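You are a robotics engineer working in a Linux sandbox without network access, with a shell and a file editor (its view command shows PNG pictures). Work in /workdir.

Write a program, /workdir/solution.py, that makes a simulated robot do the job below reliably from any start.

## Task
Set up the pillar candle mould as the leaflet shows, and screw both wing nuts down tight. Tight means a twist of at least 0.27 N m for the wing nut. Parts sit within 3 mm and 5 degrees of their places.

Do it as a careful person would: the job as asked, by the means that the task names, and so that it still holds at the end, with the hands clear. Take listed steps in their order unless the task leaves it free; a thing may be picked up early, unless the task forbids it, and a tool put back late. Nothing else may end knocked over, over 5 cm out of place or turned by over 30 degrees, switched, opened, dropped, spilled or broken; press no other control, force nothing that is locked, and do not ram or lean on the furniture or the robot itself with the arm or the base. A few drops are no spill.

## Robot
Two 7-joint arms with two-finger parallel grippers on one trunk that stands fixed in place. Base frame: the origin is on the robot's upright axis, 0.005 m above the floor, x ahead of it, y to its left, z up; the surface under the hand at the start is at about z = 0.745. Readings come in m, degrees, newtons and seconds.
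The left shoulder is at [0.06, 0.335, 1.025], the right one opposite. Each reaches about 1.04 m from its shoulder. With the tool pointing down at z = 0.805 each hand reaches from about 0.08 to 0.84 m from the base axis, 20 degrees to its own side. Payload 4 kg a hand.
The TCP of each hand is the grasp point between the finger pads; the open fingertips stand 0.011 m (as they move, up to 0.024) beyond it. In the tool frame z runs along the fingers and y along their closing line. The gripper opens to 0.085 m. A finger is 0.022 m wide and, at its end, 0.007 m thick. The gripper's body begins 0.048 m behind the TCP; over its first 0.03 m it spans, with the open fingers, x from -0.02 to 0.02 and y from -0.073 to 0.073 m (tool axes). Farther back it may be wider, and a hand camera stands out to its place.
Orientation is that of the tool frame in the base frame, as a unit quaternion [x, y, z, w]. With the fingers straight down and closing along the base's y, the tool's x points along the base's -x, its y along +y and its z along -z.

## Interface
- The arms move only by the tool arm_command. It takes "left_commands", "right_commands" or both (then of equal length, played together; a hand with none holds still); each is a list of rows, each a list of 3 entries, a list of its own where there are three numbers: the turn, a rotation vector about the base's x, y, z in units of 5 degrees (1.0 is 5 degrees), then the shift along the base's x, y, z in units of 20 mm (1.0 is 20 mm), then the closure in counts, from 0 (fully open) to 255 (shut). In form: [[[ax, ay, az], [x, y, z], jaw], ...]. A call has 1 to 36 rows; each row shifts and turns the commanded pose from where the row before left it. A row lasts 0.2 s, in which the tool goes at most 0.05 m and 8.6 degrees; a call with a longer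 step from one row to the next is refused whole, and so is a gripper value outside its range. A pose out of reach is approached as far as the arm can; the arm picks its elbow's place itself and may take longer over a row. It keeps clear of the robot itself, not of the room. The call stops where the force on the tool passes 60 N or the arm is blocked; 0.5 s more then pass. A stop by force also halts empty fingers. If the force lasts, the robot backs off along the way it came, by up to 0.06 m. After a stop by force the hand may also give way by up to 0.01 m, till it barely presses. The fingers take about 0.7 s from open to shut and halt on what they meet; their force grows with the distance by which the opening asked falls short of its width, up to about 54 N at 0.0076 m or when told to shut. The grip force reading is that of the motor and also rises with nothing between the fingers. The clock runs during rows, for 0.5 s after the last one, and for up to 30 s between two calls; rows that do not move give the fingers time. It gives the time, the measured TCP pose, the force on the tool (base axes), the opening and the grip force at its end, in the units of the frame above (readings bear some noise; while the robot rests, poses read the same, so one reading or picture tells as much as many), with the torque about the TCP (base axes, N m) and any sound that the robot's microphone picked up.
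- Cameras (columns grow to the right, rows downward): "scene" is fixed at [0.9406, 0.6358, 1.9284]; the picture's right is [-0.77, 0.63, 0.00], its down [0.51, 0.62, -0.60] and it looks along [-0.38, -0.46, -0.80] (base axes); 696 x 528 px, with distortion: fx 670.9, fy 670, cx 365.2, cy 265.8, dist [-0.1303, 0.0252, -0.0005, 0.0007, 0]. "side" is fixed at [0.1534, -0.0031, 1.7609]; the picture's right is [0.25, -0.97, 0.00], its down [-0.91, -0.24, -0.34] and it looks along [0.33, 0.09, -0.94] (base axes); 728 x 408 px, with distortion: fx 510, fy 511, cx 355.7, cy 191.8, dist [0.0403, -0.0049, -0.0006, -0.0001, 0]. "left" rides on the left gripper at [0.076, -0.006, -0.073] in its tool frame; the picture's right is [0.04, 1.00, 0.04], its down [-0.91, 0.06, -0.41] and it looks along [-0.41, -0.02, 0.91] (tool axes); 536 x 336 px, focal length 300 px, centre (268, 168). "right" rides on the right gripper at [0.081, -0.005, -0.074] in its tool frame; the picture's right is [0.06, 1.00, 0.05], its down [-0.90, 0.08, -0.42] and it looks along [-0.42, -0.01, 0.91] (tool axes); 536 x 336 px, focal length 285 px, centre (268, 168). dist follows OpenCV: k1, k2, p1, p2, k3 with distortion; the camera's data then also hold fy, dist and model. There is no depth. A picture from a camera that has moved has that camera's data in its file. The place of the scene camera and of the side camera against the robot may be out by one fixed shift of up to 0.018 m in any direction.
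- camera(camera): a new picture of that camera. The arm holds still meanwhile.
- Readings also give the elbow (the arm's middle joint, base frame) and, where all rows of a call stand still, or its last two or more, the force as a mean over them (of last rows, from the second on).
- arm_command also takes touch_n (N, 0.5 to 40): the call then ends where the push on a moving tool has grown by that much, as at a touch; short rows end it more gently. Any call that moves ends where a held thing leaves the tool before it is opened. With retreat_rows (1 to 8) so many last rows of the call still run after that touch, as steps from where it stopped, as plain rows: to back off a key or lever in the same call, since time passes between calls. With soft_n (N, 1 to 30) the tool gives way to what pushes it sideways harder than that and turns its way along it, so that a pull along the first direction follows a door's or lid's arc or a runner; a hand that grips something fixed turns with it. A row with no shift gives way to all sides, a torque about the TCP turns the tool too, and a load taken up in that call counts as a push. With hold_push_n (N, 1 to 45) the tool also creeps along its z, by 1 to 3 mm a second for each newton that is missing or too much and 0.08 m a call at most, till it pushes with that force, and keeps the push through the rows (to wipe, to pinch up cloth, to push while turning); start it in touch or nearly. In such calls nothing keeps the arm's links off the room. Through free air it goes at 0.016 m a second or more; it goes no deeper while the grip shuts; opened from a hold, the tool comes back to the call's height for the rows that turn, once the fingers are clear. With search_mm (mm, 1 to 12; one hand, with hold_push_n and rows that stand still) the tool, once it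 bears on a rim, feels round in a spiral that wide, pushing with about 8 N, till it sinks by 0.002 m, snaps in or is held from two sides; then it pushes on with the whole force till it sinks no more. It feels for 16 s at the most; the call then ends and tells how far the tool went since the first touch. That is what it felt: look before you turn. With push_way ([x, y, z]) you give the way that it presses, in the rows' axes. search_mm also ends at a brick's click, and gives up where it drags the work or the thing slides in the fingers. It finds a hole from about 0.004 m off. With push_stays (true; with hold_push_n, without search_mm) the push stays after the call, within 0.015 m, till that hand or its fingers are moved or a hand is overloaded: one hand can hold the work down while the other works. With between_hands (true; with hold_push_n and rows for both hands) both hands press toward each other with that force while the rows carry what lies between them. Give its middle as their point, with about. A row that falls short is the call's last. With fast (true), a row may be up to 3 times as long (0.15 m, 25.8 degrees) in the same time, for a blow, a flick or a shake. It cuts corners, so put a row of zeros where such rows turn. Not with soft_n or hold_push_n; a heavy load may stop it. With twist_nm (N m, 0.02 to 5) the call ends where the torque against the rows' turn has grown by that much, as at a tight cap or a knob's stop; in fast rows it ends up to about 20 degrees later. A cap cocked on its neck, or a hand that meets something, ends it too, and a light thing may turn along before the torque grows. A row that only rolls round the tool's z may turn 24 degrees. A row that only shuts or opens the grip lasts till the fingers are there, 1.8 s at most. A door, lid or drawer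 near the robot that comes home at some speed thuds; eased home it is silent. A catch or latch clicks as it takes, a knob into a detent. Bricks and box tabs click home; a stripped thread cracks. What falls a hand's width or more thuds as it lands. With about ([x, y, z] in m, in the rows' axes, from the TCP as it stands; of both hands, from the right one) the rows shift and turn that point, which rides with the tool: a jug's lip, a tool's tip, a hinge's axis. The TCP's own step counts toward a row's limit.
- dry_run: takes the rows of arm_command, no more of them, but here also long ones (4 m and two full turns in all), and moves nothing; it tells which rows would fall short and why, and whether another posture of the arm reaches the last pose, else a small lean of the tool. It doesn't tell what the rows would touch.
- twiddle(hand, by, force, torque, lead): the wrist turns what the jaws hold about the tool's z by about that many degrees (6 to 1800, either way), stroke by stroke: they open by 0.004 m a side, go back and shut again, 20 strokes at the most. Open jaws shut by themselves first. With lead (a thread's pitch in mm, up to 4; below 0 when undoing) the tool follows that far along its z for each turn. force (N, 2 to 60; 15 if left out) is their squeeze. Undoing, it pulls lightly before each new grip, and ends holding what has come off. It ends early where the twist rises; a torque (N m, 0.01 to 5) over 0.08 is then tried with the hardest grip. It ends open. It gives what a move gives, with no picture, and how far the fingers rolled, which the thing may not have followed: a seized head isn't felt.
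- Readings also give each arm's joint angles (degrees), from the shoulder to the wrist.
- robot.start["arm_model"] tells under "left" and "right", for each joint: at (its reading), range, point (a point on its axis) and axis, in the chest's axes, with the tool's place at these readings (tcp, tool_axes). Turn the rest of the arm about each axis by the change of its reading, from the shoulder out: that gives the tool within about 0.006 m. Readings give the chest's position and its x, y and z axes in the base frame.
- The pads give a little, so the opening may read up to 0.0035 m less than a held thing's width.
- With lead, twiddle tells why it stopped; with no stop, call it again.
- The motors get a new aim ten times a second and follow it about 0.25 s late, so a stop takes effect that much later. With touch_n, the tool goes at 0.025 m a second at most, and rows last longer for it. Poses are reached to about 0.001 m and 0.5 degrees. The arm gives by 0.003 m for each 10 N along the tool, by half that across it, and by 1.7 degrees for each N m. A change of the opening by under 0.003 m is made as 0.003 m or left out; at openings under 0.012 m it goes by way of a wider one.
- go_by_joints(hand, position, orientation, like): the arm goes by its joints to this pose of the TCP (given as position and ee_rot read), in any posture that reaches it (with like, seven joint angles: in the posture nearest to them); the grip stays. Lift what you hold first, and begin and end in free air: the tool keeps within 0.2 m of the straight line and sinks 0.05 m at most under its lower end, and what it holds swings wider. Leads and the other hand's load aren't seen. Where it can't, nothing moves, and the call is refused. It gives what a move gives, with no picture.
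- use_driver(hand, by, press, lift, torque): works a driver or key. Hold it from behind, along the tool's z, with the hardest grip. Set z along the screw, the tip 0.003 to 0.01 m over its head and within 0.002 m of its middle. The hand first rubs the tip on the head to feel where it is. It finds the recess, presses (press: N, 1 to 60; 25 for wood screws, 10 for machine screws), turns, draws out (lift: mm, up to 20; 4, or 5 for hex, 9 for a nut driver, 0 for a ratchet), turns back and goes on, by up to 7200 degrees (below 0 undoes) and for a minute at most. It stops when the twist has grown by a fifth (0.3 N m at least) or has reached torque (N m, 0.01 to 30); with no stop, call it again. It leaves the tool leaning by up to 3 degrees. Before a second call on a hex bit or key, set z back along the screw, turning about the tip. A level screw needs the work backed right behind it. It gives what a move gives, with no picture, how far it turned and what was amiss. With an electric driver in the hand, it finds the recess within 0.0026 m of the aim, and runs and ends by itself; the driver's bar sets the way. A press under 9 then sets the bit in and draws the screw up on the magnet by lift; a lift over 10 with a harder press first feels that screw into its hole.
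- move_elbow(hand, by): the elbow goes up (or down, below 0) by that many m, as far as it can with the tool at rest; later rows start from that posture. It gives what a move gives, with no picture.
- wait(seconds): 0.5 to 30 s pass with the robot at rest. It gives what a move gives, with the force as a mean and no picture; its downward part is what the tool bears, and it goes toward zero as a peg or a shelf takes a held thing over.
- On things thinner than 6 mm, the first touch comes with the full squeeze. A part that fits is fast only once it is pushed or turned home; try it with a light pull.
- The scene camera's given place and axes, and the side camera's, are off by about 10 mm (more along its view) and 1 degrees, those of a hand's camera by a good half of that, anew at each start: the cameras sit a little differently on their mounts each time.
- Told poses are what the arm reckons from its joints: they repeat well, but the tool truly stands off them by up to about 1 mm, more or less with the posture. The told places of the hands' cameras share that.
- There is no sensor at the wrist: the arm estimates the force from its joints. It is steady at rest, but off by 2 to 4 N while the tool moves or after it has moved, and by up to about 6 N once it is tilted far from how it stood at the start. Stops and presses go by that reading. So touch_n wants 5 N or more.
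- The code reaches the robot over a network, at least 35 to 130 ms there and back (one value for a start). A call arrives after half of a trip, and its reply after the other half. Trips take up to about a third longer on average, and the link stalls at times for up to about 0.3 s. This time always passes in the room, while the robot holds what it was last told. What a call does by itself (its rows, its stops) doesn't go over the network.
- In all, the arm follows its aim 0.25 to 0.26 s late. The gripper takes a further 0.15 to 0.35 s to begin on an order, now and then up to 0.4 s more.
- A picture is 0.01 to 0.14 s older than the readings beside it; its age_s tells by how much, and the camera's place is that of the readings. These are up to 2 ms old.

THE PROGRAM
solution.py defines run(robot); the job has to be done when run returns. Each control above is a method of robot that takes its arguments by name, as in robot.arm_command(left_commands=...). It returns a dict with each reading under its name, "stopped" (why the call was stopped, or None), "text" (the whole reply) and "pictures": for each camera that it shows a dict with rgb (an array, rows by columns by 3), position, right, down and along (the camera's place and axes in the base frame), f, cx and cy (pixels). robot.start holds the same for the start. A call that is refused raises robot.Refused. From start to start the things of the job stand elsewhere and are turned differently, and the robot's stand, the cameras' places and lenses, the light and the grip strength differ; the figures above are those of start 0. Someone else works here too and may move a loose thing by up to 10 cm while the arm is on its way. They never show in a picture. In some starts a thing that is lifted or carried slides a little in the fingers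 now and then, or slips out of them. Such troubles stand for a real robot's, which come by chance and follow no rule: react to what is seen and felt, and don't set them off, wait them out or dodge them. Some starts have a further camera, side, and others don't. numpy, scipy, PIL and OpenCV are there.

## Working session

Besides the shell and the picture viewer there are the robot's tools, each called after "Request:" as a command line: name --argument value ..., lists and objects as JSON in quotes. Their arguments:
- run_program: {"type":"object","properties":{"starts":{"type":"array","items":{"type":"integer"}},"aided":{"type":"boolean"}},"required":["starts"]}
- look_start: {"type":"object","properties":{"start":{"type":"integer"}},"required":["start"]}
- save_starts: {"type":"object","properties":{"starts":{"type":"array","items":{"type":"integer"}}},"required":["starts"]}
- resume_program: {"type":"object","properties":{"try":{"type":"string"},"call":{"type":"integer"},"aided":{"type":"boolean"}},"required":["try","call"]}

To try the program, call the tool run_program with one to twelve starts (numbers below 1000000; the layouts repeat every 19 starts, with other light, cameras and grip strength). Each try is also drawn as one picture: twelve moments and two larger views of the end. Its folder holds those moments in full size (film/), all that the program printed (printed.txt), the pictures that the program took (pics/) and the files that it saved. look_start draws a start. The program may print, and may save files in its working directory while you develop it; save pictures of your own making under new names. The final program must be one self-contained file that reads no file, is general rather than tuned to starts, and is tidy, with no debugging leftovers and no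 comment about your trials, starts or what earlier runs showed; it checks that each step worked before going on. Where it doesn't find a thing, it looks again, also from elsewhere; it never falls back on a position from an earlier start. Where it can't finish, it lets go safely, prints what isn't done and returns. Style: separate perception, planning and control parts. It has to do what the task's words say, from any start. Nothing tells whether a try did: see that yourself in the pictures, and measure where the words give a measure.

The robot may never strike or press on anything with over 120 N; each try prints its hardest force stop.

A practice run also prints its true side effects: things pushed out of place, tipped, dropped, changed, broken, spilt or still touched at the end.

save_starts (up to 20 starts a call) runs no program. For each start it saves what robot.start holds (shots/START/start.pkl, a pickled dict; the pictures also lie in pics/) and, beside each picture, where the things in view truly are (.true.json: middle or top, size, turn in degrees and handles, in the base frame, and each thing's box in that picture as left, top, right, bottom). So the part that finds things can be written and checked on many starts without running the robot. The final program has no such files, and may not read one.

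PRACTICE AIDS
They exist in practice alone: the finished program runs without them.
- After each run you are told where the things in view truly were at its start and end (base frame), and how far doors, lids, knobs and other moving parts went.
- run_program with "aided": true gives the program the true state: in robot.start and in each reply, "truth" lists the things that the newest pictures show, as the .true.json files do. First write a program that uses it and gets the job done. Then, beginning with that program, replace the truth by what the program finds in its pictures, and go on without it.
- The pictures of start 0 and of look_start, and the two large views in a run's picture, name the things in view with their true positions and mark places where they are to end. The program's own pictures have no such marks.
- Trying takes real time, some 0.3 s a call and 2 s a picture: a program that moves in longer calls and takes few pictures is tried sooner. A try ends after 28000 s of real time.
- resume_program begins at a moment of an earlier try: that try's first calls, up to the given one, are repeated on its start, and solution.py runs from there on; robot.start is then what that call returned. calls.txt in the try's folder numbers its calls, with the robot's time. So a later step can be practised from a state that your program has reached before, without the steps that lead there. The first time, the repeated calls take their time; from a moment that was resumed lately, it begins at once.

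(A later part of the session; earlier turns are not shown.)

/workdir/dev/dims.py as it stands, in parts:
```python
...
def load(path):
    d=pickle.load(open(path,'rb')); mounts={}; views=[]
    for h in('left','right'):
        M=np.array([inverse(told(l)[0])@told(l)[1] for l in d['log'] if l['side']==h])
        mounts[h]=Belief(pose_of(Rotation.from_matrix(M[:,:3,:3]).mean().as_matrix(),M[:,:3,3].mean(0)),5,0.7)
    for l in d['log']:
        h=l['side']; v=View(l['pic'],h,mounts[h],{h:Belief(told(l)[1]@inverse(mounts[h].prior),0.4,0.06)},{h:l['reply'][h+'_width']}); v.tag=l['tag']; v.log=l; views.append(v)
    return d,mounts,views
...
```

Request:
run_program --starts '[20,23]' --aided true

```text
start 20: the program ran to its end; ended at 1052 s after 705 calls; force stops 0; side effects: none; picture: runs/021_start20/film.png
truly, at the start (base frame, m): mould base middle [0.517, -0.042, 0.814], turned -172.0 degrees; wick pin middle [0.644, 0.299, 0.818], turned 12.0 degrees; mould half middle [0.42, 0.142, 0.81], turned 107.0 degrees; mould half middle [0.646, 0.2, 0.81], turned 118.0 degrees; clamp band middle [0.376, -0.263, 0.773], turned -147.0 degrees; top bar middle [0.575, -0.351, 0.775], turned -85.0 degrees; wing nut middle [0.502, -0.444, 0.768], turned 140.0 degrees; wing nut middle [0.441, -0.384, 0.768], turned -98.0 degrees; mould clamp board middle [0.49, -0.359, 0.76], turned -85.0 degrees; mould half board middle [0.551, 0.225, 0.756], turned -107.0 degrees; mould leaflet middle [0.782, -0.105, 0.883], turned -96.0 degrees
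truly, at the end (base frame, m): mould base middle [0.518, -0.032, 0.814], turned -178.0 degrees; wick pin middle [0.518, -0.032, 0.816], turned -33.0 degrees; mould half middle [0.532, -0.031, 0.811], turned 2.0 degrees; mould half middle [0.505, -0.032, 0.811], turned -178.0 degrees; clamp band middle [0.518, -0.032, 0.817], turned -178.0 degrees; top bar middle [0.519, -0.032, 0.864], turned -178.0 degrees; wing nut middle [0.578, -0.03, 0.88], turned 168.0 degrees; wing nut middle [0.458, -0.034, 0.88], turned 167.0 degrees
 0.76 [-0.1 0.5 -0.1] err [-0.3 0. -0.8] t0/0
#547 847s pick w37.6 [0.3 0.1 0.]
#552 856s load nut 0.80 [0.3 0. 0.2] [-0. -0.2 -0.1] err [-0.8 0.5 1.6] t0/0
#552 856s mould True 0.80 [1.7 7.2 1.2] -5.8 err [-0.3 0.4 -0.2]
#557 861s load nut 0.78 [-0.1 -0. 0.1] [-0. 0.1 -0.1] err [-1.2 1. 0.9] t0/0
#557 861s mould True 0.80 [0.1 -0.2 0.1] -0.0 err [-0.2 0.2 -0.1]
#559 863s feel True [-0.3 0.2 4.8] f [-0.8 0.5 0.7]
#568 880s stroke -62>27 nut 0.76 [-0.6 0.7 -1.] gap 7.1 err [-0.2 0.5 0.4] mould True 0.80 [0.7 -0. -0.6] 0.1 | 11/-.04 11/.04
#577 892s stroke -94>12 nut 0.76 [-0.2 0.5 -0.4] gap 6.5 err [-0.5 0.5 -0.2] mould True 0.79 [-0.4 0.3 0.1] -0.0 | 10/.01 11/.08
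#585 900s stroke 12>77 nut 0.82 [-0.3 -0. 0.4] gap 5.7 err [-0.1 0.3 0.7] mould True 0.76 [0.1 -0.3 0.7] -0.1 | 13/-.06 11/-.02
#594 911s stroke -27>41 nut 0.81 [0.4 1.3 -0.9] gap 6.9 err [-0.1 1.2 0.5] mould True 0.69 [0.4 -0.2 -1.4] -0.6 | 10/-.03 12/-.09
#603 923s stroke -77>18 nut 0.80 [-1.3 1. -1.] gap 5.2 err [-0.7 0.6 0.6] mould True 0.86 [-0.5 0.5 0.8] 0.9 | 12/.02 13/.03
#611 932s stroke 18>72 nut 0.83 [-0.7 0.1 -0.6] gap 4.9 err [0.2 -0.6 0.7] mould True 0.76 [0.3 -0.2 0.4] -0.2 | 8/-.06 13/.11
#620 944s stroke -32>34 nut 0.80 [0.5 1.9 -0.5] gap 5.7 err [0.1 0.6 0.4] mould True 0.66 [0.5 -0. -1.] -1.0 | 11/-.13 10/-.05
#629 956s stroke -71>21 nut 0.78 [-1. 0.8 -0.9] gap 4.0 err [-0.4 0.1 0.4] mould True 0.85 [-0.4 0.5 0.6] 1.1 | 12/.02 13/.08
#637 964s stroke 21>71 nut 0.84 [0.2 -0.3 -0.1] gap 4.5 err [0.2 -0.6 0.5] mould True 0.83 [-0.1 -0.5 -0.4] -0.3 | 10/.04 14/-.05
#646 975s stroke -32>34 nut 0.82 [-0.1 0.9 0.2] gap 3.8 err [-0.4 0.5 1.1] mould True 0.80 [-0. 0.4 0.3] -0.3 | 12/.03 12/.11
#655 989s stroke -86>16 nut 0.75 [-0.7 0.4 -1.1] gap 2.7 err [-0.2 -0.1 0.2] mould True 0.84 [0.3 -0.1 0.2] 0.6 | 12/-.11 12/.08
#663 996s stroke 16>74 nut 0.82 [0.2 0.2 -0.1] gap 2.8 err [0.4 -0.1 1.] mould True 0.77 [0.1 0.1 -0.3] -0.1 | 11/.05 12/-.03
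#672 1008s stroke -31>34 nut 0.82 [0.4 1.1 -0.9] gap 2.0 err [-0. 0.6 0.4] mould True 0.87 [-0.2 0.1 0.3] -0.1 | 12/-.05 12/.01
#681 1021s stroke -70>26 nut 0.80 [-0.9 0.8 -0.4] gap 2.2 err [-0.5 0.5 0.1] mould True 0.78 [-0.5 0. -0.5] -0.4 | 10/.02 11/-.06
#699 1043s stroke -95>-10 nut 0.80 [-0.7 0.3 -0.2] gap 1.8 err [-0.9 0.3 0.8] mould True 0.60 [-0.5 -0.1 0.] -0.3 | 24/.02 32/.02 3/-.22S 21/-.21 34/-.37 36/.19 37/.32 33/.14 34/.65 35/.59 32/.37
A wing nut is tight.
The mould is set up and both wing nuts are tight.
#705 1052s cpu 66.940136113

start 23: the program ran to its end; ended at 666 s after 409 calls; force stops 0; side effects: none; picture: runs/021_start23/film.png
truly, at the start (base frame, m): mould base middle [0.464, -0.015, 0.824], turned -151.0 degrees; wick pin middle [0.542, 0.374, 0.829], turned -9.0 degrees; mould half middle [0.417, 0.239, 0.819], turned 13.0 degrees; mould half middle [0.432, 0.408, 0.819], turned 145.0 degrees; clamp band middle [0.441, -0.267, 0.78], turned 76.0 degrees; top bar middle [0.559, -0.299, 0.78], turned -157.0 degrees; wing nut middle [0.362, -0.29, 0.775], turned 82.0 degrees; wing nut middle [0.612, -0.344, 0.765], turned 13.0 degrees; mould clamp board middle [0.48, -0.267, 0.767], turned -105.0 degrees; mould half board middle [0.519, 0.282, 0.763], turned -94.0 degrees
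truly, at the end (base frame, m): mould base middle [0.536, -0.006, 0.824], turned -154.0 degrees; wick pin middle [0.536, -0.006, 0.826], turned -59.0 degrees; mould half middle [0.549, 0.0, 0.821], turned 26.0 degrees; mould half middle [0.523, -0.012, 0.821], turned -154.0 degrees; clamp band middle [0.536, -0.006, 0.827], turned 26.0 degrees; top bar middle [0.535, -0.006, 0.877], turned -154.0 degrees; wing nut middle [0.363, -0.289, 0.775], turned 84.0 degrees; wing nut middle [0.593, 0.022, 0.903], turned 36.0 degrees; mould leaflet middle [0.787, -0.017, 0.89], turned -96.0 degrees; mould clamp board middle [0.48, -0.267, 0.767], turned -105.0 degrees; mould half board middle [0.519, 0.282, 0.763], turned -94.0 degrees
 0.2 -0.8] err [0.1 0.2 -1.4] t0/0
#343 542s plan right w39.8 lean 0>0 seat 0 to [519.1 16.5 888.1] t0 0s
#347 547s confirm True 0.75 [-0.1 -0.1 0.3] err [0. 0.1 -1.1] t0/0
#350 552s pick w39.7 [0.5 0.3 -0.3]
#355 562s load nut 0.75 [-0.3 -0. -0.1] [0.1 0.3 -0.4] err [0.3 -0.7 -1.] t0/0
#355 562s mould True 0.84 [-0.4 -0.7 0.3] -0.1 err [-0.2 -0.2 -0.9]
#357 565s feel True [0. 0. 6.6] f [0.1 -0.1 -1.5]
#360 566s load nut 0.77 [0.2 0. -0.] [0. -0. -0.3] err [-0.6 -0.7 -0.9] t0/0
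#360 566s mould True 0.74 [-0.7 -0.1 -0.1] -0.4 err [-0.7 -0.6 -1.]
#362 569s feel True [0.1 0.4 7.2] f [-1.3 -0.6 -0.1]
#363 586s GROPE ['the right tool went since the first touch: [0.0029, -0.0014, -0.0009]']
#366 588s load nut 0.77 [-0.3 -0. -0.1] [0.1 0.2 -0.3] err [-0.2 -1. -0.8] t0/0
#366 588s mould True 0.76 [1.1 -6.4 -0.3] 2.8 err [-0.7 -0.8 -2.4]
Setback: the arm fell short of its aim.
#370 599s feel True [0.8 -0.1 6.3] f [-2.8 0.1 0.5]
#380 610s relocate nut 0.73 2 moved [1.2 -0.9 0.4] err [0.2 0.2 -0.7] t0/0
#380 610s plan right w39.8 lean 0>0 seat 0 to [521.3 12.4 888.] t0 0s
#386 622s confirm True 0.63 [-0.4 -0.5 -0.3] err [-0.2 -0.3 -1.1] t0/0
#389 626s pick w39.7 [-0.1 0. -0.4]
#394 645s load nut 0.74 [-0.2 0. -0.1] [-0. 0.4 -0.1] err [-0.4 -1.1 -0.7] t0/0
#394 645s mould True 0.80 [11.8 -12.2 -0.1] -7.7 err [-1.3 -1. -1.5]
#399 650s load nut 0.76 [0.1 0. -0.1] [-0.1 0.1 0.] err [-0. -0.9 -0.4] t0/0
#399 650s mould True 0.78 [0.1 0.5 0.3] 0.0 err [-1.4 -0.5 -1.2]
#401 652s feel True [1.1 0.2 6.4] f [-2.4 -0.4 -0.9]
#404 654s load nut 0.76 [-0. -0. -0.1] [0. 0.1 -0.4] err [-0.1 -0.7 -1.] t0/0
#404 654s mould True 0.80 [-0.3 -0.2 -0.1] -0.0 err [-1.7 -0.7 -1.4]
#406 656s feel True [2.1 -0.5 6.6] f [0.4 -1.8 -1.6]
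#407 664s !! stopped:stopped in row 2 (right hand): it sank and bears again, or is held from two sides; the commanded pose is now the measured one
#407 664s GROPE ['the right tool went since the first touch: [0.0026, 0.0011, -0.0003]', 'stopped in row 2 (right hand): it sank and bears again, or is held from two sides; the commanded pose is now the measured one']
Setback: stopped in row 2 (right hand): it sank and bears again, or is held from two sides; the commanded pose is now the measured one.
Giving up: the arm fell short of its aim.
#409 666s !! stopped:stopped in row 4 (right hand): the held thing left the tool; the commanded pose is now the measured one
Not done: placing a nut, placing a nut, tightening a nut, tightening a nut.
#409 666s cpu 64.768040432
```

```bash
cd /workdir; grep -v stroke runs/021_start20/printed.txt | cut -c1-190 | head -75; grep stroke runs/021_start20/printed.txt | sed -n '1,2p;13,16p' | cut -c1-260
```

```text
#52 83s stock ['band [376.1 -262.9] t0', 'bar [575.1 -351.4] t0', 'half [420. 142.8] t0', 'half [646. 201.1] t0', 'pin [643.5 299.1] t0', 'nut [501.5 -445.2] t114', 'nut [440.2 -384.3] t112'
#58 106s relocate pin 0.81 2 moved [0.6 -0.3 -0.2] err [0.1 -0.2 1.3] t0/0
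#58 106s plan left w3.9 lean 0>0 seat 0 to [516.9 -41.9 758.] t0 0s
#64 114s confirm True 0.84 [-0.1 0.2 0.1] err [0. 0. 1.4] t0/0
#67 118s pick w4.0 [-0.1 -0.7 0.7]
#72 130s load pin 0.86 [1.1 0.2 -0.1] [0.1 -0.6 0.] err [0.4 -0.6 0.4] t1/0
#72 130s mould True 0.77 [0.4 0.4 -0.2] 0.1 err [0.2 0.5 -0.8]
#74 132s feel True [0.2 -0.3 5.7] f [-1. -0.9 -0.5]
#84 142s seat True pin 0.87 [0.2 0.2 0.1] err [0. 0.5 -0.9] t0/0 mould True 0.81 [-0.4 -0.1 -0.1] -0.1 err [-0.2 0.3 -0.9]
A pin is in its seat.
#90 148s relocate half 0.68 2 moved [0.1 -0.1 0.1] err [0. 0.8 -0.3] t0/0
#90 148s plan right w48.6 lean 0>0 seat 0 to [517.2 -41.7 761.6] t0 0s
#96 162s confirm True 0.70 [-0.4 0.1 0.1] err [-0.4 0.9 -0.3] t0/0
#99 167s pick w48.8 [0.2 -0. -0.1]
#104 181s load half 0.82 [-0.1 0. 6.3] [-0. 1. 0.1] err [0.5 -0.1 0.3] t1/1
#104 181s mould True 0.75 [-0.2 -0.4 0.4] -0.1 err [-0.3 -0.1 -0.5]
#109 185s load half 0.83 [0. 0. 0.] [-0. 0. -0.] err [0.8 -0. 0.5] t0/0
#109 185s mould True 0.75 [0.2 0.1 -0.] 0.1 err [-0.1 -0. -0.5]
#111 188s feel True [0. 0. 5.] f [-0.4 1.1 0.3]
#123 201s seat True half 0.75 [-0.2 0.1 0.7] err [0.6 -0. 0.3] t0/0 mould True 0.81 [0.2 0. 0.1] 0.1 err [0. 0. -0.4] pin 0.88
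A half is in its seat.
#131 213s relocate half 0.70 2 moved [0. -0.6 -0.5] err [0.1 0.5 -0.9] t0/0
#131 213s plan left w48.6 lean 0>0 seat 1 to [516.7 -42. 762.2] t0 0s
#135 220s confirm True 0.76 [0. -0.2 0.1] err [0.1 0.3 -0.8] t0/0
#138 225s pick w48.8 [-0.2 -0.1 0.1]
#139 227s !! stopped:stopped in row 8 (left hand): the held thing left the tool; the commanded pose is now the measured one
Setback: the part left the fingers.
#147 236s stock ['half [609.6 147.1] t90']
#153 246s relocate half 0.78 2 moved [-0.8 -0.1 -0.3] err [-0.2 0.1 0.7] t90/90
#153 246s plan right w21.4 lean 45>45 seat None to [594.8 193.8 761.8] t0 2s
#159 261s confirm True 0.77 [-0.5 -0. 0.] err [-0.7 0. 0.7] t90/90
#162 266s pick w21.6 [0.6 -0. 0.3]
Setback: there is no clear way.
#166 270s feel False [0.9 0.5 4.1] f [-1. 1.7 5.2]
#179 285s relocate half 0.73 2 moved [0.8 -0.9 -0.5] err [0. 0.1 0.2] t90/90
#179 285s plan left w21.4 lean 38>53 seat None to [599.8 175.2 761.8] t0 2s
#185 299s confirm True 0.74 [-0.2 0. -0.1] err [-0.1 0.1 0.] t90/90
#188 304s pick w21.6 [-0.3 0.4 0.]
#192 318s feel True [0.2 -0.4 3.8] f [-0.1 1.7 2.]
#202 328s relocate half 0.69 2 moved [-1.9 -3.9 -1.] err [0.1 0.1 -0.8] t0/0
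#202 328s plan left w48.6 lean 0>0 seat 1 to [516.7 -42. 762.2] t0 0s
#208 341s confirm True 0.66 [0.3 0. -0.1] err [0.5 0.2 -0.8] t0/0
#211 346s pick w48.8 [0.6 0.8 -0.]
#216 359s load half 0.66 [0.2 -0.1 -0.1] [-0.1 -0.2 0.] err [-0.1 -0.1 -0.9] t0/0
#216 359s mould True 0.63 [0.1 0.2 -0.5] -0.1 err [0.1 0.2 -0.9]
#218 362s feel True [0.6 0.1 4.4] f [-1.2 -1. -0.3]
#228 372s seat True half 0.73 [-0.2 0.3 0.6] err [-0.3 0.1 -0.4] t0/0 mould True 0.75 [0.1 0.1 -0.] 0.2 err [0.3 0.4 -0.9] pin 0.75 half 0.79
A half is in its seat.
#236 386s relocate band 0.71 2 moved [0. -0.2 -0.] err [0.2 -0.1 -0.4] t0/0
#236 386s plan right w55.5 lean 0>0 seat 0 to [517.3 -41.6 805.1] t0 1s
#241 394s confirm True 0.85 [0.1 0.2 -0.1] err [0.3 0. -0.5] t0/0
#244 398s pick w55.2 [0.7 0. 0.]
#249 407s load band 0.81 [-0.4 -0. 0.] [0. -0.2 0.1] err [0.4 -0.6 -0.1] t0/0
#249 407s mould True 0.80 [-0.3 -0.4 0.5] -0.2 err [0. -0.1 -0.5]
#251 411s feel False [0.3 -0.2 4.5] f [-1. 1.2 5.]
#264 429s seat True band 0.75 [0.4 -0.1 -0.2] err [-0.3 -0.2 -1.2] t0/0 mould True 0.70 [0.2 -0.1 -0.2] -0.0 err [0.3 -0.2 -0.7] pin 0.75 half 0.78 half 0.70
A band is in its seat.
#272 442s relocate bar 0.81 2 moved [-0.3 -0. 2.6] err [-0.2 -0.4 0.5] t0/0
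#272 442s plan right w19.4 lean 0>0 seat 0 to [517.3 -42.1 858.9] t0 1s
#276 453s confirm True 0.83 [-0.3 0.9 -0.1] err [-0.5 0.5 0.4] t0/0
#279 457s pick w19.5 [0.2 -0. -0.2]
#284 469s load bar 0.86 [0. 0.1 3.5] [0. -1.8 -0.] err [1. -0.1 0.4] t2/2
#284 469s mould True 0.63 [0. 0.2 -0.] -0.3 err [0.3 -0. -0.8]
#286 472s feel True [0.5 0.2 5.1] f [0.2 -0.1 0.2]
#296 484s seat True bar 0.80 [0.2 -0.4 0.5] err [-0.5 0.1 -0.7] t0/0 mould True 0.76 [0. 0.5 0.] 0.1 err [0.2 0.5 -0.7] pin 0.28 half 0.70 half 0.66 band 0.82
A bar is in its seat.
#302 491s relocate nut 0.82 2 moved [-0. 1. 1.9] err [-0.5 -0.2 -0.3] t114/114
#302 491s plan right w37.9 lean 39>49 seat None to [502.3 -432. 765.4] t26 4s
#308 504s confirm True 0.78 [0.1 -0.1 0.1] err [-0.4 -0.3 -0.2] t114/114
#313 510s pick w38.1 [-1.3 0.1 -1.7]
#317 525s feel True [-0.6 -0.3 4.8] f [-1.4 0.1 -0.4]
#327 537s relocate nut 0.66 2 moved [2.8 5.4 0.2] err [-0.2 -0.6 -0.5] t0/0
#327 537s plan right w37.9 lean 0>0 seat 0 to [576.9 -33.6 875.4] t0 0s
#331 547s confirm True 0.76 [0.2 0.4 -0.3] err [-0. -0.2 -0.7] t0/0
#334 551s pick w37.6 [0. -0.2 0.]
#351 580s stroke -70>33 nut 0.83 [-0.4 0.7 0.4] gap 7.2 err [-0.8 0.8 0.2] mould True 0.77 [-0. 0.1 -0.2] 0.2 | 10/-.02 14/-.01 14/.00
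#361 592s stroke -86>32 nut 0.80 [-1.4 1.1 -0.7] gap 7.5 err [-0.9 0.7 -0.2] mould True 0.71 [-0.1 -0.4 -0.8] 0.1 | 7/-.01 12/.00 12/-.03
#492 752s stroke -90>-29 nut 0.81 [-1. 0.8 -0.3] gap 2.0 err [-0.4 0. 0.6] mould True 0.75 [-0.2 -0.1 -0.1] -0.2 | 20/.10 29/.08 32/.10 0/-.19S 21/.09 29/.01 31/.11 33/.51 28/.23 29/.68
#568 880s stroke -62>27 nut 0.76 [-0.6 0.7 -1.] gap 7.1 err [-0.2 0.5 0.4] mould True 0.80 [0.7 -0. -0.6] 0.1 | 11/-.04 11/.04
#577 892s stroke -94>12 nut 0.76 [-0.2 0.5 -0.4] gap 6.5 err [-0.5 0.5 -0.2] mould True 0.79 [-0.4 0.3 0.1] -0.0 | 10/.01 11/.08
#585 900s stroke 12>77 nut 0.82 [-0.3 -0. 0.4] gap 5.7 err [-0.1 0.3 0.7] mould True 0.76 [0.1 -0.3 0.7] -0.1 | 13/-.06 11/-.02
```

```bash
cd /workdir && grep -E "Setback|mould (True|False)|seat (True|False)|!!|REFUSED|rough|nut|touch" runs/021_start23/printed.txt | cut -c1-170 | head -24; python3 - <<'E'
import pickle,numpy as np
d=pickle.load(open('runs/021_start20/tape.pkl','rb'))
for i in range(558,580):
    n,k,r=d['rec'][i]
    if n=='arm_command':
        h='left' if 'left_commands' in k else 'right'
        print(i+1,h,len(k[h+'_commands']),np.round(np.array(k[h+'_commands'][0][0])*5,1)[2],r[h+'_joint angles'],[v for a,v in r.items() if 'allow' in a])
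E
```

```text
#50 85s stock ['band [441.5 -266.9] t0', 'bar [559.5 -299.3] t7', 'half [417.5 239.5] t0', 'half [431.8 408.3] t0', 'pin [542.3 374.1] t0', 'nut [362.4 -289.2] t108', 'nu
#70 134s mould True 0.83 [0.4 -0.1 0.3] 0.1 err [0.7 0.4 -0.]
#82 148s seat True pin 0.84 [0.6 0.2 0.8] err [0.9 -0.1 0.6] t0/0 mould True 0.84 [-0.1 0.2 -0.2] -0.1 err [0.5 0.5 -0.2]
#102 184s mould True 0.73 [-0.9 0. -0.2] -0.0 err [-0.3 0.1 -0.4]
#107 188s mould True 0.75 [0.1 0. 0.] -0.1 err [-0.2 0.1 -0.3]
#119 201s seat True half 0.84 [0.1 -0.3 0.3] err [-0.2 0.3 -0.3] t0/0 mould True 0.82 [0.1 0.2 -0.1] 0.0 err [-0.2 0.4 -0.4] pin 0.82
#141 243s mould True 0.75 [0.4 -0.3 0.6] 0.1 err [0.3 0.3 0.2]
#153 258s seat True half 0.86 [-0. 0.3 0.3] err [0.6 0. 0.2] t0/0 mould True 0.86 [0. 0.1 -0.1] 0.0 err [0.2 0.4 0.1] pin 0.78 half 0.71
#173 292s mould True 0.78 [-0.3 -0. -0.4] -0.0 err [-0. 0.3 -0.4]
#187 311s seat True band 0.83 [0.6 -0.1 0.3] err [-0.3 0.6 -0.2] t0/0 mould True 0.84 [0.2 0. -0.] 0.1 err [0.1 0.4 -0.4] pin 0.69 half 0.83 half 0.61
#203 330s !! stopped:stopped in row 8 (right hand): the held thing left the tool; the commanded pose is now the measured one
Setback: the part left the fingers.
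#230 365s mould True 0.67 [-0.2 -0.2 -0.3] 0.1 err [0. 0.2 -0.6]
#242 380s seat True bar 0.84 [-0.6 -0.5 -0.1] err [-0.4 -0.2 -1.2] t1/0 mould True 0.77 [0.1 0.4 -0.6] -0.2 err [-0.1 0.6 -1.2] pin 0.24 half 0.77 half 0.73 band 0.70
#248 388s relocate nut 0.58 2 moved [-1. -0.2 -0.4] err [-0.6 0.6 -0.2] t114/114
#258 404s !! stopped:stopped in row 5 (right hand): the held thing left the tool; the commanded pose is now the measured one
Setback: the part left the fingers.
#266 414s relocate nut 0.70 2 moved [-1.1 -0.1 1.9] err [-0.1 0.1 -0.1] t94/94
#266 414s plan right rough w29.9 lean 3>3 seat None to [661.7 -371.1 765.9] t94 7s
#278 434s !! stopped:stopped in row 4 (right hand): the held thing left the tool; the commanded pose is now the measured one
Setback: the part left the fingers.
#286 443s stock ['nut [606. -361.6] t99']
#292 452s relocate nut 0.65 2 moved [-0. -0.3 -0.1] err [-1. 0.1 -0.9] t97/97
#292 452s plan right rough w32.3 lean 2>2 seat None to [643.7 -391.8 765.9] t97 7s
559 right 3 0.0 [19.1, 35.9, -28.5, 88.1, 19.0, 61.0, 74.6] [[320.0, -130.0]]
560 right 11 -15.0 [44.6, 32.7, 13.3, 89.2, -8.2, 59.1, -66.6] [[150.0, -300.0]]
561 right 1 0.0 [44.6, 32.7, 13.3, 89.2, -8.3, 59.1, -66.5] [[150.0, -300.0]]
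562 right 8 22.5 [-0.8, 57.7, -78.2, 87.4, 56.6, 81.2, 62.0] [[330.0, -120.0]]
563 right 1 0.0 [-0.4, 57.7, -77.9, 87.2, 56.4, 81.4, 62.0] [[330.0, -120.0]]
565 right 1 -0.0 [-1.0, 57.2, -78.1, 88.2, 56.7, 80.7, 61.7] [[330.0, -120.0]]
566 right 1 0.0 [-1.0, 57.2, -78.1, 88.0, 56.6, 80.8, 61.8] [[330.0, -120.0]]
567 right 2 0.0 [-1.0, 57.2, -78.0, 88.0, 56.6, 80.7, 61.8] [[330.0, -120.0]]
568 right 8 -19.0 [58.1, 35.6, 35.1, 89.8, -21.8, 61.9, -26.7] [[180.0, -270.0]]
569 right 1 0.0 [58.1, 35.6, 35.0, 89.8, -21.8, 61.9, -26.8] [[180.0, -270.0]]
570 right 1 0.0 [58.2, 35.5, 35.0, 89.9, -21.7, 61.8, -26.8] [[180.0, -270.0]]
571 right 8 22.5 [0.1, 53.1, -71.6, 87.9, 51.3, 76.3, 93.8] [[360.0, -90.0]]
572 right 1 0.0 [0.2, 53.1, -71.4, 87.8, 51.2, 76.3, 93.5] [[360.0, -90.0]]
574 right 1 0.1 [0.2, 53.1, -71.4, 87.8, 51.2, 76.3, 93.5] [[360.0, -90.0]]
575 right 1 0.0 [0.6, 53.2, -71.2, 87.5, 51.1, 76.8, 93.8] [[360.0, -90.0]]
576 right 2 0.0 [0.7, 53.1, -71.1, 87.5, 51.1, 76.7, 93.8] [[360.0, -90.0]]
577 right 9 -20.0 [70.8, 43.2, 60.1, 90.8, -39.4, 69.1, -11.9] [[180.0, -270.0]]
578 right 1 0.0 [70.8, 43.2, 60.1, 90.9, -39.3, 69.1, -12.0] [[180.0, -270.0]]
579 right 1 0.0 [70.4, 43.3, 59.8, 90.7, -39.4, 69.4, -11.9] [[180.0, -270.0]]
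580 right 1 0.0 [70.4, 43.3, 59.8, 90.7, -39.4, 69.4, -11.9] [[180.0, -270.0]]
```

```bash
cd /workdir && wc -l dev/src/*.py dev/*.py dev/*.sh && cat dev/src/a_geometry.py dev/src/b_shape.py dev/src/c_parts.py
```

```text
    92 dev/src/a_geometry.py
   137 dev/src/b_shape.py
   208 dev/src/c_parts.py
   246 dev/src/d1_fit.py
   121 dev/src/d2_table.py
   155 dev/src/d3_find.py
   168 dev/src/d4_scene.py
    88 dev/src/e_kinematics.py
    97 dev/src/f1_ways.py
   222 dev/src/f2_grasps.py
   134 dev/src/g_arm.py
    93 dev/src/h1_crew.py
   199 dev/src/h2_handling.py
   141 dev/src/i_job.py
   120 dev/dims.py
    26 dev/ex1.py
    16 dev/ex2.py
    13 dev/ex3.py
    12 dev/ex4.py
    66 dev/exlib.py
    81 dev/gather.py
    41 dev/gather2.py
   101 dev/hook.py
    36 dev/lib0.py
    32 dev/load.py
    16 dev/mont.py
    22 dev/ortho.py
    11 dev/truth.py
    12 dev/truthlib.py
     9 dev/mk.sh
     5 dev/par.sh
  2720 total
import contextlib
import copy
import heapq
import itertools
from dataclasses import dataclass
from functools import cached_property, lru_cache

import cv2
import numpy as np
from scipy import ndimage
from scipy.spatial import ConvexHull
from scipy.spatial.transform import Rotation

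cv2.setNumThreads(1)

MM = 1e-3
X, Y, Z = np.eye(3)


class Trouble(Exception):
    """A step did not work out."""


# ======================================================================
# Geometry: poses are 4 x 4 matrices, lengths metres, angles degrees
# ======================================================================

def unit(v):
    return v / (np.linalg.norm(v, axis=-1, keepdims=True) + 1e-12)


def pose_of(axes=np.eye(3), origin=(0, 0, 0)):
    pose = np.eye(4)
    pose[:3, :3], pose[:3, 3] = axes, origin
    return pose


def shift(by):
    return pose_of(origin=by)


def turn(axis, degrees):
    return pose_of(cv2.Rodrigues(np.asarray(axis, float) * np.radians(degrees))[0])


def inverse(pose):
    return pose_of(pose[:3, :3].T, -pose[:3, :3].T @ pose[:3, 3])


def apply(pose, points):
    return points @ pose[:3, :3].T + pose[:3, 3]


def nudge(twist):
    """The pose for three shifts and a rotation vector in radians."""
    return pose_of(cv2.Rodrigues(np.asarray(twist[3:], float))[0], twist[:3])


def twist_of(pose):
    return np.r_[pose[:3, 3], Rotation.from_matrix(pose[:3, :3]).as_rotvec()]


def apart(a, b):
    """Distance and angle between two poses."""
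    twist = twist_of(inverse(a) @ b)
    return np.linalg.norm(twist[:3]), np.degrees(np.linalg.norm(twist[3:]))


def angle_between(u, v):
    return np.degrees(np.arccos(np.clip(unit(u) @ unit(v), -1, 1)))


def tilt_of(pose):
    return angle_between(pose[:3, 2], Z)


def swing(u, v):
    """The shortest turn that takes direction u to direction v."""
    axis = np.cross(u, v)
    if np.linalg.norm(axis) < 1e-9:
        axis = np.cross(u, Y if abs(unit(u)[1]) < 0.9 else X)
    return turn(unit(axis), angle_between(u, v))


def about(point, rotation):
    return shift(point) @ rotation @ shift(-point)


def heading(degrees):
    return np.array([np.cos(np.radians(degrees)), np.sin(np.radians(degrees)), 0])


class Shape:
    """A union of convex solids, with the edges that show in a picture. Built in millimetres."""

    def __init__(self, step):
        self.step = step
        self.planes, self.starts, self.corners = np.zeros((0, 4)), [], []
        self.skin, self.bounds, self.middle, self.radius = np.zeros((0, 3)), np.zeros((2, 3)), np.zeros(3), 0.0
        self.points, self.tangents = np.zeros((0, 3)), np.zeros((0, 3))
        self.rods = np.zeros((0, 5))

    def _along(self, a, b, ends):
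        count = max(1, int(np.ceil(np.linalg.norm(b - a) / self.step - 0.01)))
        at = np.linspace(0, 1, count + 1) if ends else (np.arange(count) + 0.5) / count
        return a + at[:, None] * (b - a)

    def _measured(self):
        self.bounds = np.array([self.skin.min(axis=0), self.skin.max(axis=0)])
        self.middle = self.bounds.mean(axis=0)
        self.radius = np.linalg.norm(self.skin - self.middle, axis=1).max()
        return self

    def solid(self, low, high):
        """The convex solid between two matching rings of corners."""
        planes = ConvexHull(np.r_[low, high]).equations
        planes = planes[np.unique(planes.round(4) + 0.0, axis=0, return_index=True)[1]]
        self.starts.append(len(self.planes))
        self.corners.append(np.r_[low, high] * MM)
        self.planes = np.r_[self.planes, planes * [1, 1, 1, MM]]
        for first, second in ((low, np.roll(low, 1, 0)), (high, np.roll(high, 1, 0)), (low, high)):
            self.skin = np.vstack([self.skin] + [self._along(a, b, True)[1:] * MM for a, b in zip(first, second)])
        return self._measured()

    def lines(self, starts, ends):
        for a, b in zip(np.asarray(starts, float), np.asarray(ends, float)):
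            points = self._along(a, b, False)
            self.points = np.r_[self.points, points * MM]
            self.tangents = np.r_[self.tangents, np.tile(unit(b - a), (len(points), 1))]
        return self

    def loop(self, corners):
        return self.lines(corners, np.roll(corners, 1, 0))

    def prism(self, low, high):
        return self.solid(low, high).loop(low).loop(high).lines(low, high)

    def circle(self, x, radius, z):
        points = ring(radius, 0, max(10, int(2 * np.pi * radius / self.step)))
        self.tangents = np.r_[self.tangents, unit(np.cross(Z, points))]
        self.points = np.r_[self.points, (points + [x, 0, z]) * MM]
        return self

    def rod(self, x, radii, heights):
        """An upright cylinder or cone, whose outline depends on the view."""
        low, high = np.c_[[x, x], [0, 0], heights, radii].astype(float)
        places = self._along(low, high, False) * MM
        slope = (radii[1] - radii[0]) / (heights[1] - heights[0])
        self.rods = np.r_[self.rods, np.c_[places, np.full(len(places), slope)]]
        return self.solid(*(ring(r, z, 12) + X * x for r, z in zip(radii, heights)))

    def scaled(self, factor):
        other = copy.copy(self)
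        other.planes, other.rods = self.planes * [1, 1, 1, factor], self.rods * ([factor] * 4 + [1])
        other.corners = [corners * factor for corners in self.corners]
        other.skin, other.points = self.skin * factor, self.points * factor
        return other._measured()

    def moved(self, pose):
        """The shape after a shift and a turn about the upright."""
        other = copy.copy(self)
        other.planes = self.planes @ inverse(pose)
        other.rods = np.c_[apply(pose, self.rods[:, :3]), self.rods[:, 3:]]
        other.corners = [apply(pose, corners) for corners in self.corners]
        other.skin, other.points = apply(pose, self.skin), apply(pose, self.points)
        other.tangents = self.tangents @ pose[:3, :3].T
        return other._measured()

    def distance(self, points, cap):
        """The least distance of the points from the shape, at most cap; below 0 inside it."""
        near = points[((points > self.bounds[0] - cap) & (points < self.bounds[1] + cap)).all(axis=1)]
        if not len(near):
            return cap
        heights = near @ self.planes[:, :3].T + self.planes[:, 3]
        return min(cap, np.maximum.reduceat(heights, self.starts, axis=1).min())

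    def hides(self, eye, points, grown):
        """Which points the shape, grown by so much, hides from the eye."""
        rays, middle = points - eye, self.middle - eye
        hidden = (rays @ middle) ** 2 > (rays * rays).sum(axis=1) * (middle @ middle - (self.radius + abs(grown)) ** 2)
        if hidden.any():
            rates = rays[hidden] @ self.planes[:, :3].T + 1e-12
            meets = (grown - self.planes[:, 3] - self.planes[:, :3] @ eye) / rates
            enters = np.maximum.reduceat(np.where(rates < 0, meets, 0), self.starts, axis=1)
            leaves = np.minimum.reduceat(np.where(rates > 0, meets, 1), self.starts, axis=1)
            hidden[hidden] = (enters < leaves).any(axis=1)
        return hidden

    def edges_from(self, eye):
        """Points and directions of the edges that show from the eye."""
        points, tangents = [self.points], [self.tangents]
        axis, radius, slope = self.rods[:, :3], self.rods[:, 3:4], self.rods[:, 4:]
        level = (eye - axis) * [1, 1, 0]
        cos = (radius + slope * (eye[2] - axis[:, 2:])) / (np.linalg.norm(level, axis=1, keepdims=True) + 1e-9)
        shown = abs(cos[:, 0]) < 0.95
        for sign in (-1, 1):
            out = unit(level) * cos + sign * np.cross(Z, unit(level)) * np.sqrt(np.clip(1 - cos ** 2, 0, 1))
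            points.append((axis + radius * out)[shown])
            tangents.append(unit(Z + slope * out)[shown])
        points, tangents = np.vstack(points), np.vstack(tangents)
        shown = ~self.hides(eye, points, -0.08 * MM)
        return points[shown], tangents[shown]

    def sketch_from(self, eye):
        """A few of the edge points that show from about this side."""
        return sketch(self, tuple(np.round(unit(eye - self.middle) * 7)))


@lru_cache(maxsize=4000)
def sketch(shape, side):
    points, tangents = shape.edges_from(shape.middle + unit(np.array(side)) * (0.2 + 2 * shape.radius))
    few = np.unique(np.linspace(0, len(points) - 1, 60).astype(int))
    return points[few], tangents[few]


def ring(radius, z, count, start=0.0):
    return np.array([heading(start + 360 * i / count) * radius + Z * z for i in range(count)])


def oblong(xs, ys, z):
    """The corners of a level rectangle; a single number stands for a span about 0."""
    (x0, x1), (y0, y1) = ((-v / 2, v / 2) if np.isscalar(v) else v for v in (xs, ys))
    return np.array([[x0, y0, z], [x1, y0, z], [x1, y1, z], [x0, y1, z]], float)


def block(xs, ys, zs):
    return oblong(xs, ys, zs[0]), oblong(xs, ys, zs[1])


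# ======================================================================
# Models: the kit, the gripper and the furniture, in millimetres
# ======================================================================

POST_X, STUD_TOP, THREAD_TOP, BAR_TOP, PITCH, BOARD = 62.0, 131.0, 129.0, 122.0, 1.25, 11.5


def base_shape():
    shape = Shape(3).prism(*block(170, 96, (0, 12))).circle(0, 22.2, 12)
    shape.loop(oblong(80.6, 74.6, 20)).loop(oblong(80.6, 74.6, 12))
    shape.loop(oblong(60.6, 54.6, 20)).loop(oblong(57, 51, 12))
    for side in (-1, 1):
        x = side * POST_X
        shape.solid(*block((side * 28.3, side * 40.3), 74.6, (12, 20)))
        shape.solid(*block(80.6, (side * 25.3, side * 37.3), (12, 20)))
        shape.solid(ring(10, 12, 8) + X * x, ring(10, 17, 8) + X * x)
        shape.rod(x, (7.5, 7.5), (17, 112)).circle(x, 7.5, 112)
        shape.rod(x, (3.95, 3.95), (112, STUD_TOP - 1)).circle(x, 3, STUD_TOP)
    return shape


def pin_shape():
    shape = Shape(2).rod(0, (21.1, 21.1), (0, 3)).circle(0, 21.1, 3)
    return shape.rod(0, (2, 2), (3, 113.5)).rod(0, (2, 0.7), (113.5, 118))


def half_shape():
    def rim(x, y, z):
        return np.array([[0, -y, z], [x, -y, z], [x, y, z], [0, y, z]], float)

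    shape = Shape(3).solid(*block((18, 22), 50, (0, 96.4))).solid(*block((18, 28), 50, (0, 44.8)))
    arc = np.array([heading(angle) * 18 for angle in np.linspace(-90, 90, 11)])
    for a, b in zip(arc, arc[1:]):
        wall = np.array([a, [20.7, a[1], 0], [20.7, b[1], 0], b])
        shape.solid(wall, wall + Z * 99.8)
    for line in (rim(20.7, 23.7, 99.8), rim(22, 25, 96.4), rim(28, 25, 0), arc, arc + Z * 99.8):
        shape.lines(line[:-1], line[1:])
    for side in (-1, 1):
        y, lip = side * 25, side * 18
        shape.solid(*block((0, 22), (lip, y), (0, 96.4))).solid(*block((0, 20.7), (lip, side * 23.7), (96, 99.8)))
        shape.lines([[0, y, 0], [0, lip, 0], [22, y, 44.8], [28, y, 0]],
                    [[0, y, 96.4], [0, lip, 99.8], [22, y, 96.4], [28, y, 44.8]])
    return shape.loop(oblong((22, 28), 50, 44.8))


def band_shape():
    shape = Shape(3).lines(*block(51.2, 57.2, (0, 22)))
    for side, z in ((-1, 0), (1, 22)):
        shape.solid(*block((side * 22.6, side * 25.6), 57.2, (0, 22)))
        shape.solid(*block(51.2, (side * 25.6, side * 28.6), (0, 22)))
        shape.loop(oblong(51.2, 57.2, z)).loop(oblong(45.2, 51.2, z))
    return shape


def bar_shape():
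    shape = Shape(3).prism(*block(152, 20, (0, 10))).circle(0, 3.9, 10)
    return shape.circle(POST_X, 5.7, 10).circle(-POST_X, 5.7, 10)


def nut_shape():
    shape = Shape(1.4).rod(0, (8.5, 7), (0, 11))
    shape.circle(0, 8.5, 0).circle(0, 5, 0).circle(0, 7, 11).circle(0, 4.2, 11)
    wing = np.array([[6.7, 0, 12], [11.1, 0, 20], [16, 0, 21.9], [19.5, 0, 19.1], [19.5, 0, 13.2],
                     [13, 0, 4], [7.9, 0, 2.5]])
    for side in (-1, 1):
        shape.prism(wing * [side, 1, 1] - Y * 1.7, wing * [side, 1, 1] + Y * 1.7)
    return shape


def fingertip(width):
    """How far the fingertips stand beyond the TCP at this opening, both in metres."""
    return np.sqrt(0.05715 ** 2 - (width / 2 - 0.005) ** 2) - 0.0321


def pad_outline(width_mm, y):
    tip = fingertip(width_mm * MM) / MM
    return np.array([[-11, y, tip - 37.5], [-11, y, tip - 3.2], [-8.3, y, tip],
                     [8.3, y, tip], [11, y, tip - 3.2], [11, y, tip - 37.5]])


@lru_cache(maxsize=None)
def fingers_shape(width_mm):
    """Both fingers with their linkage; only the pads have edges to be seen."""
    shape, inner, tip = Shape(3), width_mm / 2, fingertip(width_mm * MM) / MM
    for side in (-1, 1):
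        face, back = (pad_outline(width_mm, side * (inner + depth)) for depth in (0.2, 6.9))
        shape.solid(face, back).lines(face[:-1], face[1:]).lines(back[3:5], back[4:]).lines(face[3::2], back[3::2])
        levels = [oblong(x, (side * y0, side * y1), z) for x, y0, y1, z in (
            (20, inner + 6, inner + 12, tip - 4), (22, inner + 6, inner + 17, tip - 36),
            (28, inner + 2, inner + 31, tip - 36), (40, inner + 2, inner + 33, tip - 44), (40, 5, 72, -78))]
        for low, high in ((0, 1), (2, 3), (3, 4)):
            shape.solid(levels[low], levels[high])
    return shape


def fingers(width):
    return fingers_shape(round(width / MM * 4) / 4)


def palm_shape():
    """The gripper's body and the wrist, with the cameras on them."""
    shape = Shape(8).solid(*block(40, 40, (-78, -48))).solid(oblong(64, 80, -62), oblong(76, 90, -100))
    shape.solid(ring(42, -100, 10), ring(42, -135, 10)).solid(ring(48, -135, 10), ring(48, -250, 10))
    shape.solid(ring(48, -250, 10), ring(60, -360, 10))
    shape.solid(*block((58, 106), 54, (-118, -70))).solid(*block((-55, 70), 40, (-125, -80)))
    return shape.solid(*block((30, 94), 92, (-168, -138)))


def leaflet_shape():
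    """A sheet that leans back on its stand; the origin is the middle of its lower edge, x points behind it."""
    side = np.array([[0, 0, 0], [123, 0, 265], [193, 0, 0]], float)
    left, right = side + Y * 210, side - Y * 210
    return Shape(8).solid(left, right).loop(np.array([left[0], left[1], right[1], right[0]]))


def sticks_shape(length, width):
    """The two sticks that keep the bar off a wooden board of this size."""
    shape = Shape(3)
    for side in (-width, width):
        shape.prism(*block((0.18 * length, 0.394 * length), (0.136 * side, 0.168 * side), (BOARD, BOARD + 8)))
    return shape


PALM = palm_shape()


@dataclass
class Hold:
    """Two opposite faces to grip: the point between them, the closing line and their distance (mm).

    The fingertips reach past the point by one of the depths, best first, and stand aside by one of the offsets.
    """
    point: tuple
    closing: np.ndarray
    width: float
    depths: tuple
    offsets: tuple = ()
    cost: float = 0.0


@dataclass(eq=False)
class Kind:
    """One kind of part.

    lies are the attitudes in which it rests and seats its places on the base; entry leads from a seat to
    just outside it. Let go with a tilt of up to slack degrees about its x, it still falls upright.
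    """
    name: str
    scale: float
    shape: Shape
    lies: list
    holds: list
    seats: list
    entry: np.ndarray
    symmetries: list
    squeeze: float = 1.0
    slack: float = 0.0
    screwed: bool = False

    def resting(self, attitude):
        """The pose in this attitude with the middle over the origin and the lowest point on its level."""
        middle, skin = apply(attitude, self.shape.middle), apply(attitude, self.shape.skin)
        return shift(-np.r_[middle[:2], skin[:, 2].min()]) @ attitude

    def levelled(self, pose):
        """The pose, set upright if it nearly is."""
        pose = min((pose @ same for same in self.symmetries), key=lambda other: round(tilt_of(other)))
        upright = about(apply(pose, self.shape.middle), swing(pose[:3, 2], Z)) @ pose
        return upright if np.linalg.norm(apply(upright - pose, self.shape.skin), axis=1).max() < 2 * MM else pose

    def body(self, pose, *doubt):
        return Body(self.name, self.shape, Belief(pose, *doubt))


def make_kit(scale):
    """The kinds of parts by name, in the order of the leaflet."""
    def kind(name, shape, lies, holds, seats, entry, turns, **traits):
        shape, mm = shape.scaled(scale), scale * MM
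        seats = [turn(Z, yaw) @ shift([x * mm, 0, z * mm]) for x, z, yaw in seats]
        symmetries = [np.eye(4)] + [about(shape.middle * Z, rotation) for rotation in turns]
        return name, Kind(name, scale, shape, [np.eye(4)] + lies, holds, seats, entry * mm, symmetries, **traits)

    any_side = [turn(axis, 180) for axis in (X, Y, Z)]
    pin_holds = [Hold((0, 0, z), heading(way), 4, (14, 7, 3), cost=cost)
                 for z, cost in ((92, 0), (65, 2), (40, 3)) for way in range(0, 180, 30)]
    half_holds = [Hold((12.5, 0, 80), Y, 50, (14, 8, 2)), Hold((12.5, 0, 50), Y, 50, (8, 2), cost=2),
                  Hold((14, 0, 20), Y, 50, (14,), cost=3),
                  *(Hold((11, y, 75), X, 22, (12, 6), cost=4) for y in (-21.5, 21.5))]
    band_holds = [Hold((0, 0, 11), Y, 57.2, (2, -2), (8,)), Hold((0, 0, 11), X, 51.2, (2, -2), (8,), cost=0.5),
                  *(Hold((0, y, 11), Y, 3, (2, -2), cost=6) for y in (-27.1, 27.1))]
    bar_holds = [*(Hold((x, 0, 5), Y, 20, (3.8, 2), cost=abs(x) / 12) for x in (0, 12, -12, 24, -24, 37, -37)),
                 Hold((0, 0, 5), Z, 10, (3, 0, -4), cost=3)]
    nut_holds = [Hold((0, 0, 16), X, 39, (10, 3.5, 2.5, 1.7), (4, 6)),
                 *(Hold((0, 0, 16), heading(roll), 38.6, abs(roll) / 3 + np.array([2, 1, 0]), (4,), cost=3)
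                   for roll in (-15, -8, 8, 15))]
    return dict([
        kind("pin", pin_shape(), [turn(X, 100)], pin_holds, [(0, 8, 0)], Z * 19,
             [turn(Z, yaw) for yaw in range(30, 360, 30)]),
        kind("half", half_shape(), [turn(Y, -90), turn(Y, 93), turn(X, 90), turn(X, -90), turn(X, 180)], half_holds,
             [(0.35, 12, 0), (0.35, 12, 180)], Z * 15 + X * 3.5, []),
        kind("band", band_shape(), [turn(X, 90), turn(Y, 90)], band_holds, [(0, 56.8, 0)], Z * 62, any_side,
             squeeze=5 * MM),
        kind("bar", bar_shape(), [turn(X, 90)], bar_holds, [(0, 112, 0)], Z * 26, any_side, slack=50),
        kind("nut", nut_shape(), [turn(X, 114), turn(X, 96), turn(X, 138), turn(X, 88) @ turn(Z, 20),
                                  turn(X, 88) @ turn(Z, -20)], nut_holds,
             [(POST_X, THREAD_TOP, 0), (POST_X, THREAD_TOP, 180)], Z * 9, [turn(Z, 180)], slack=26, screwed=True)])
```

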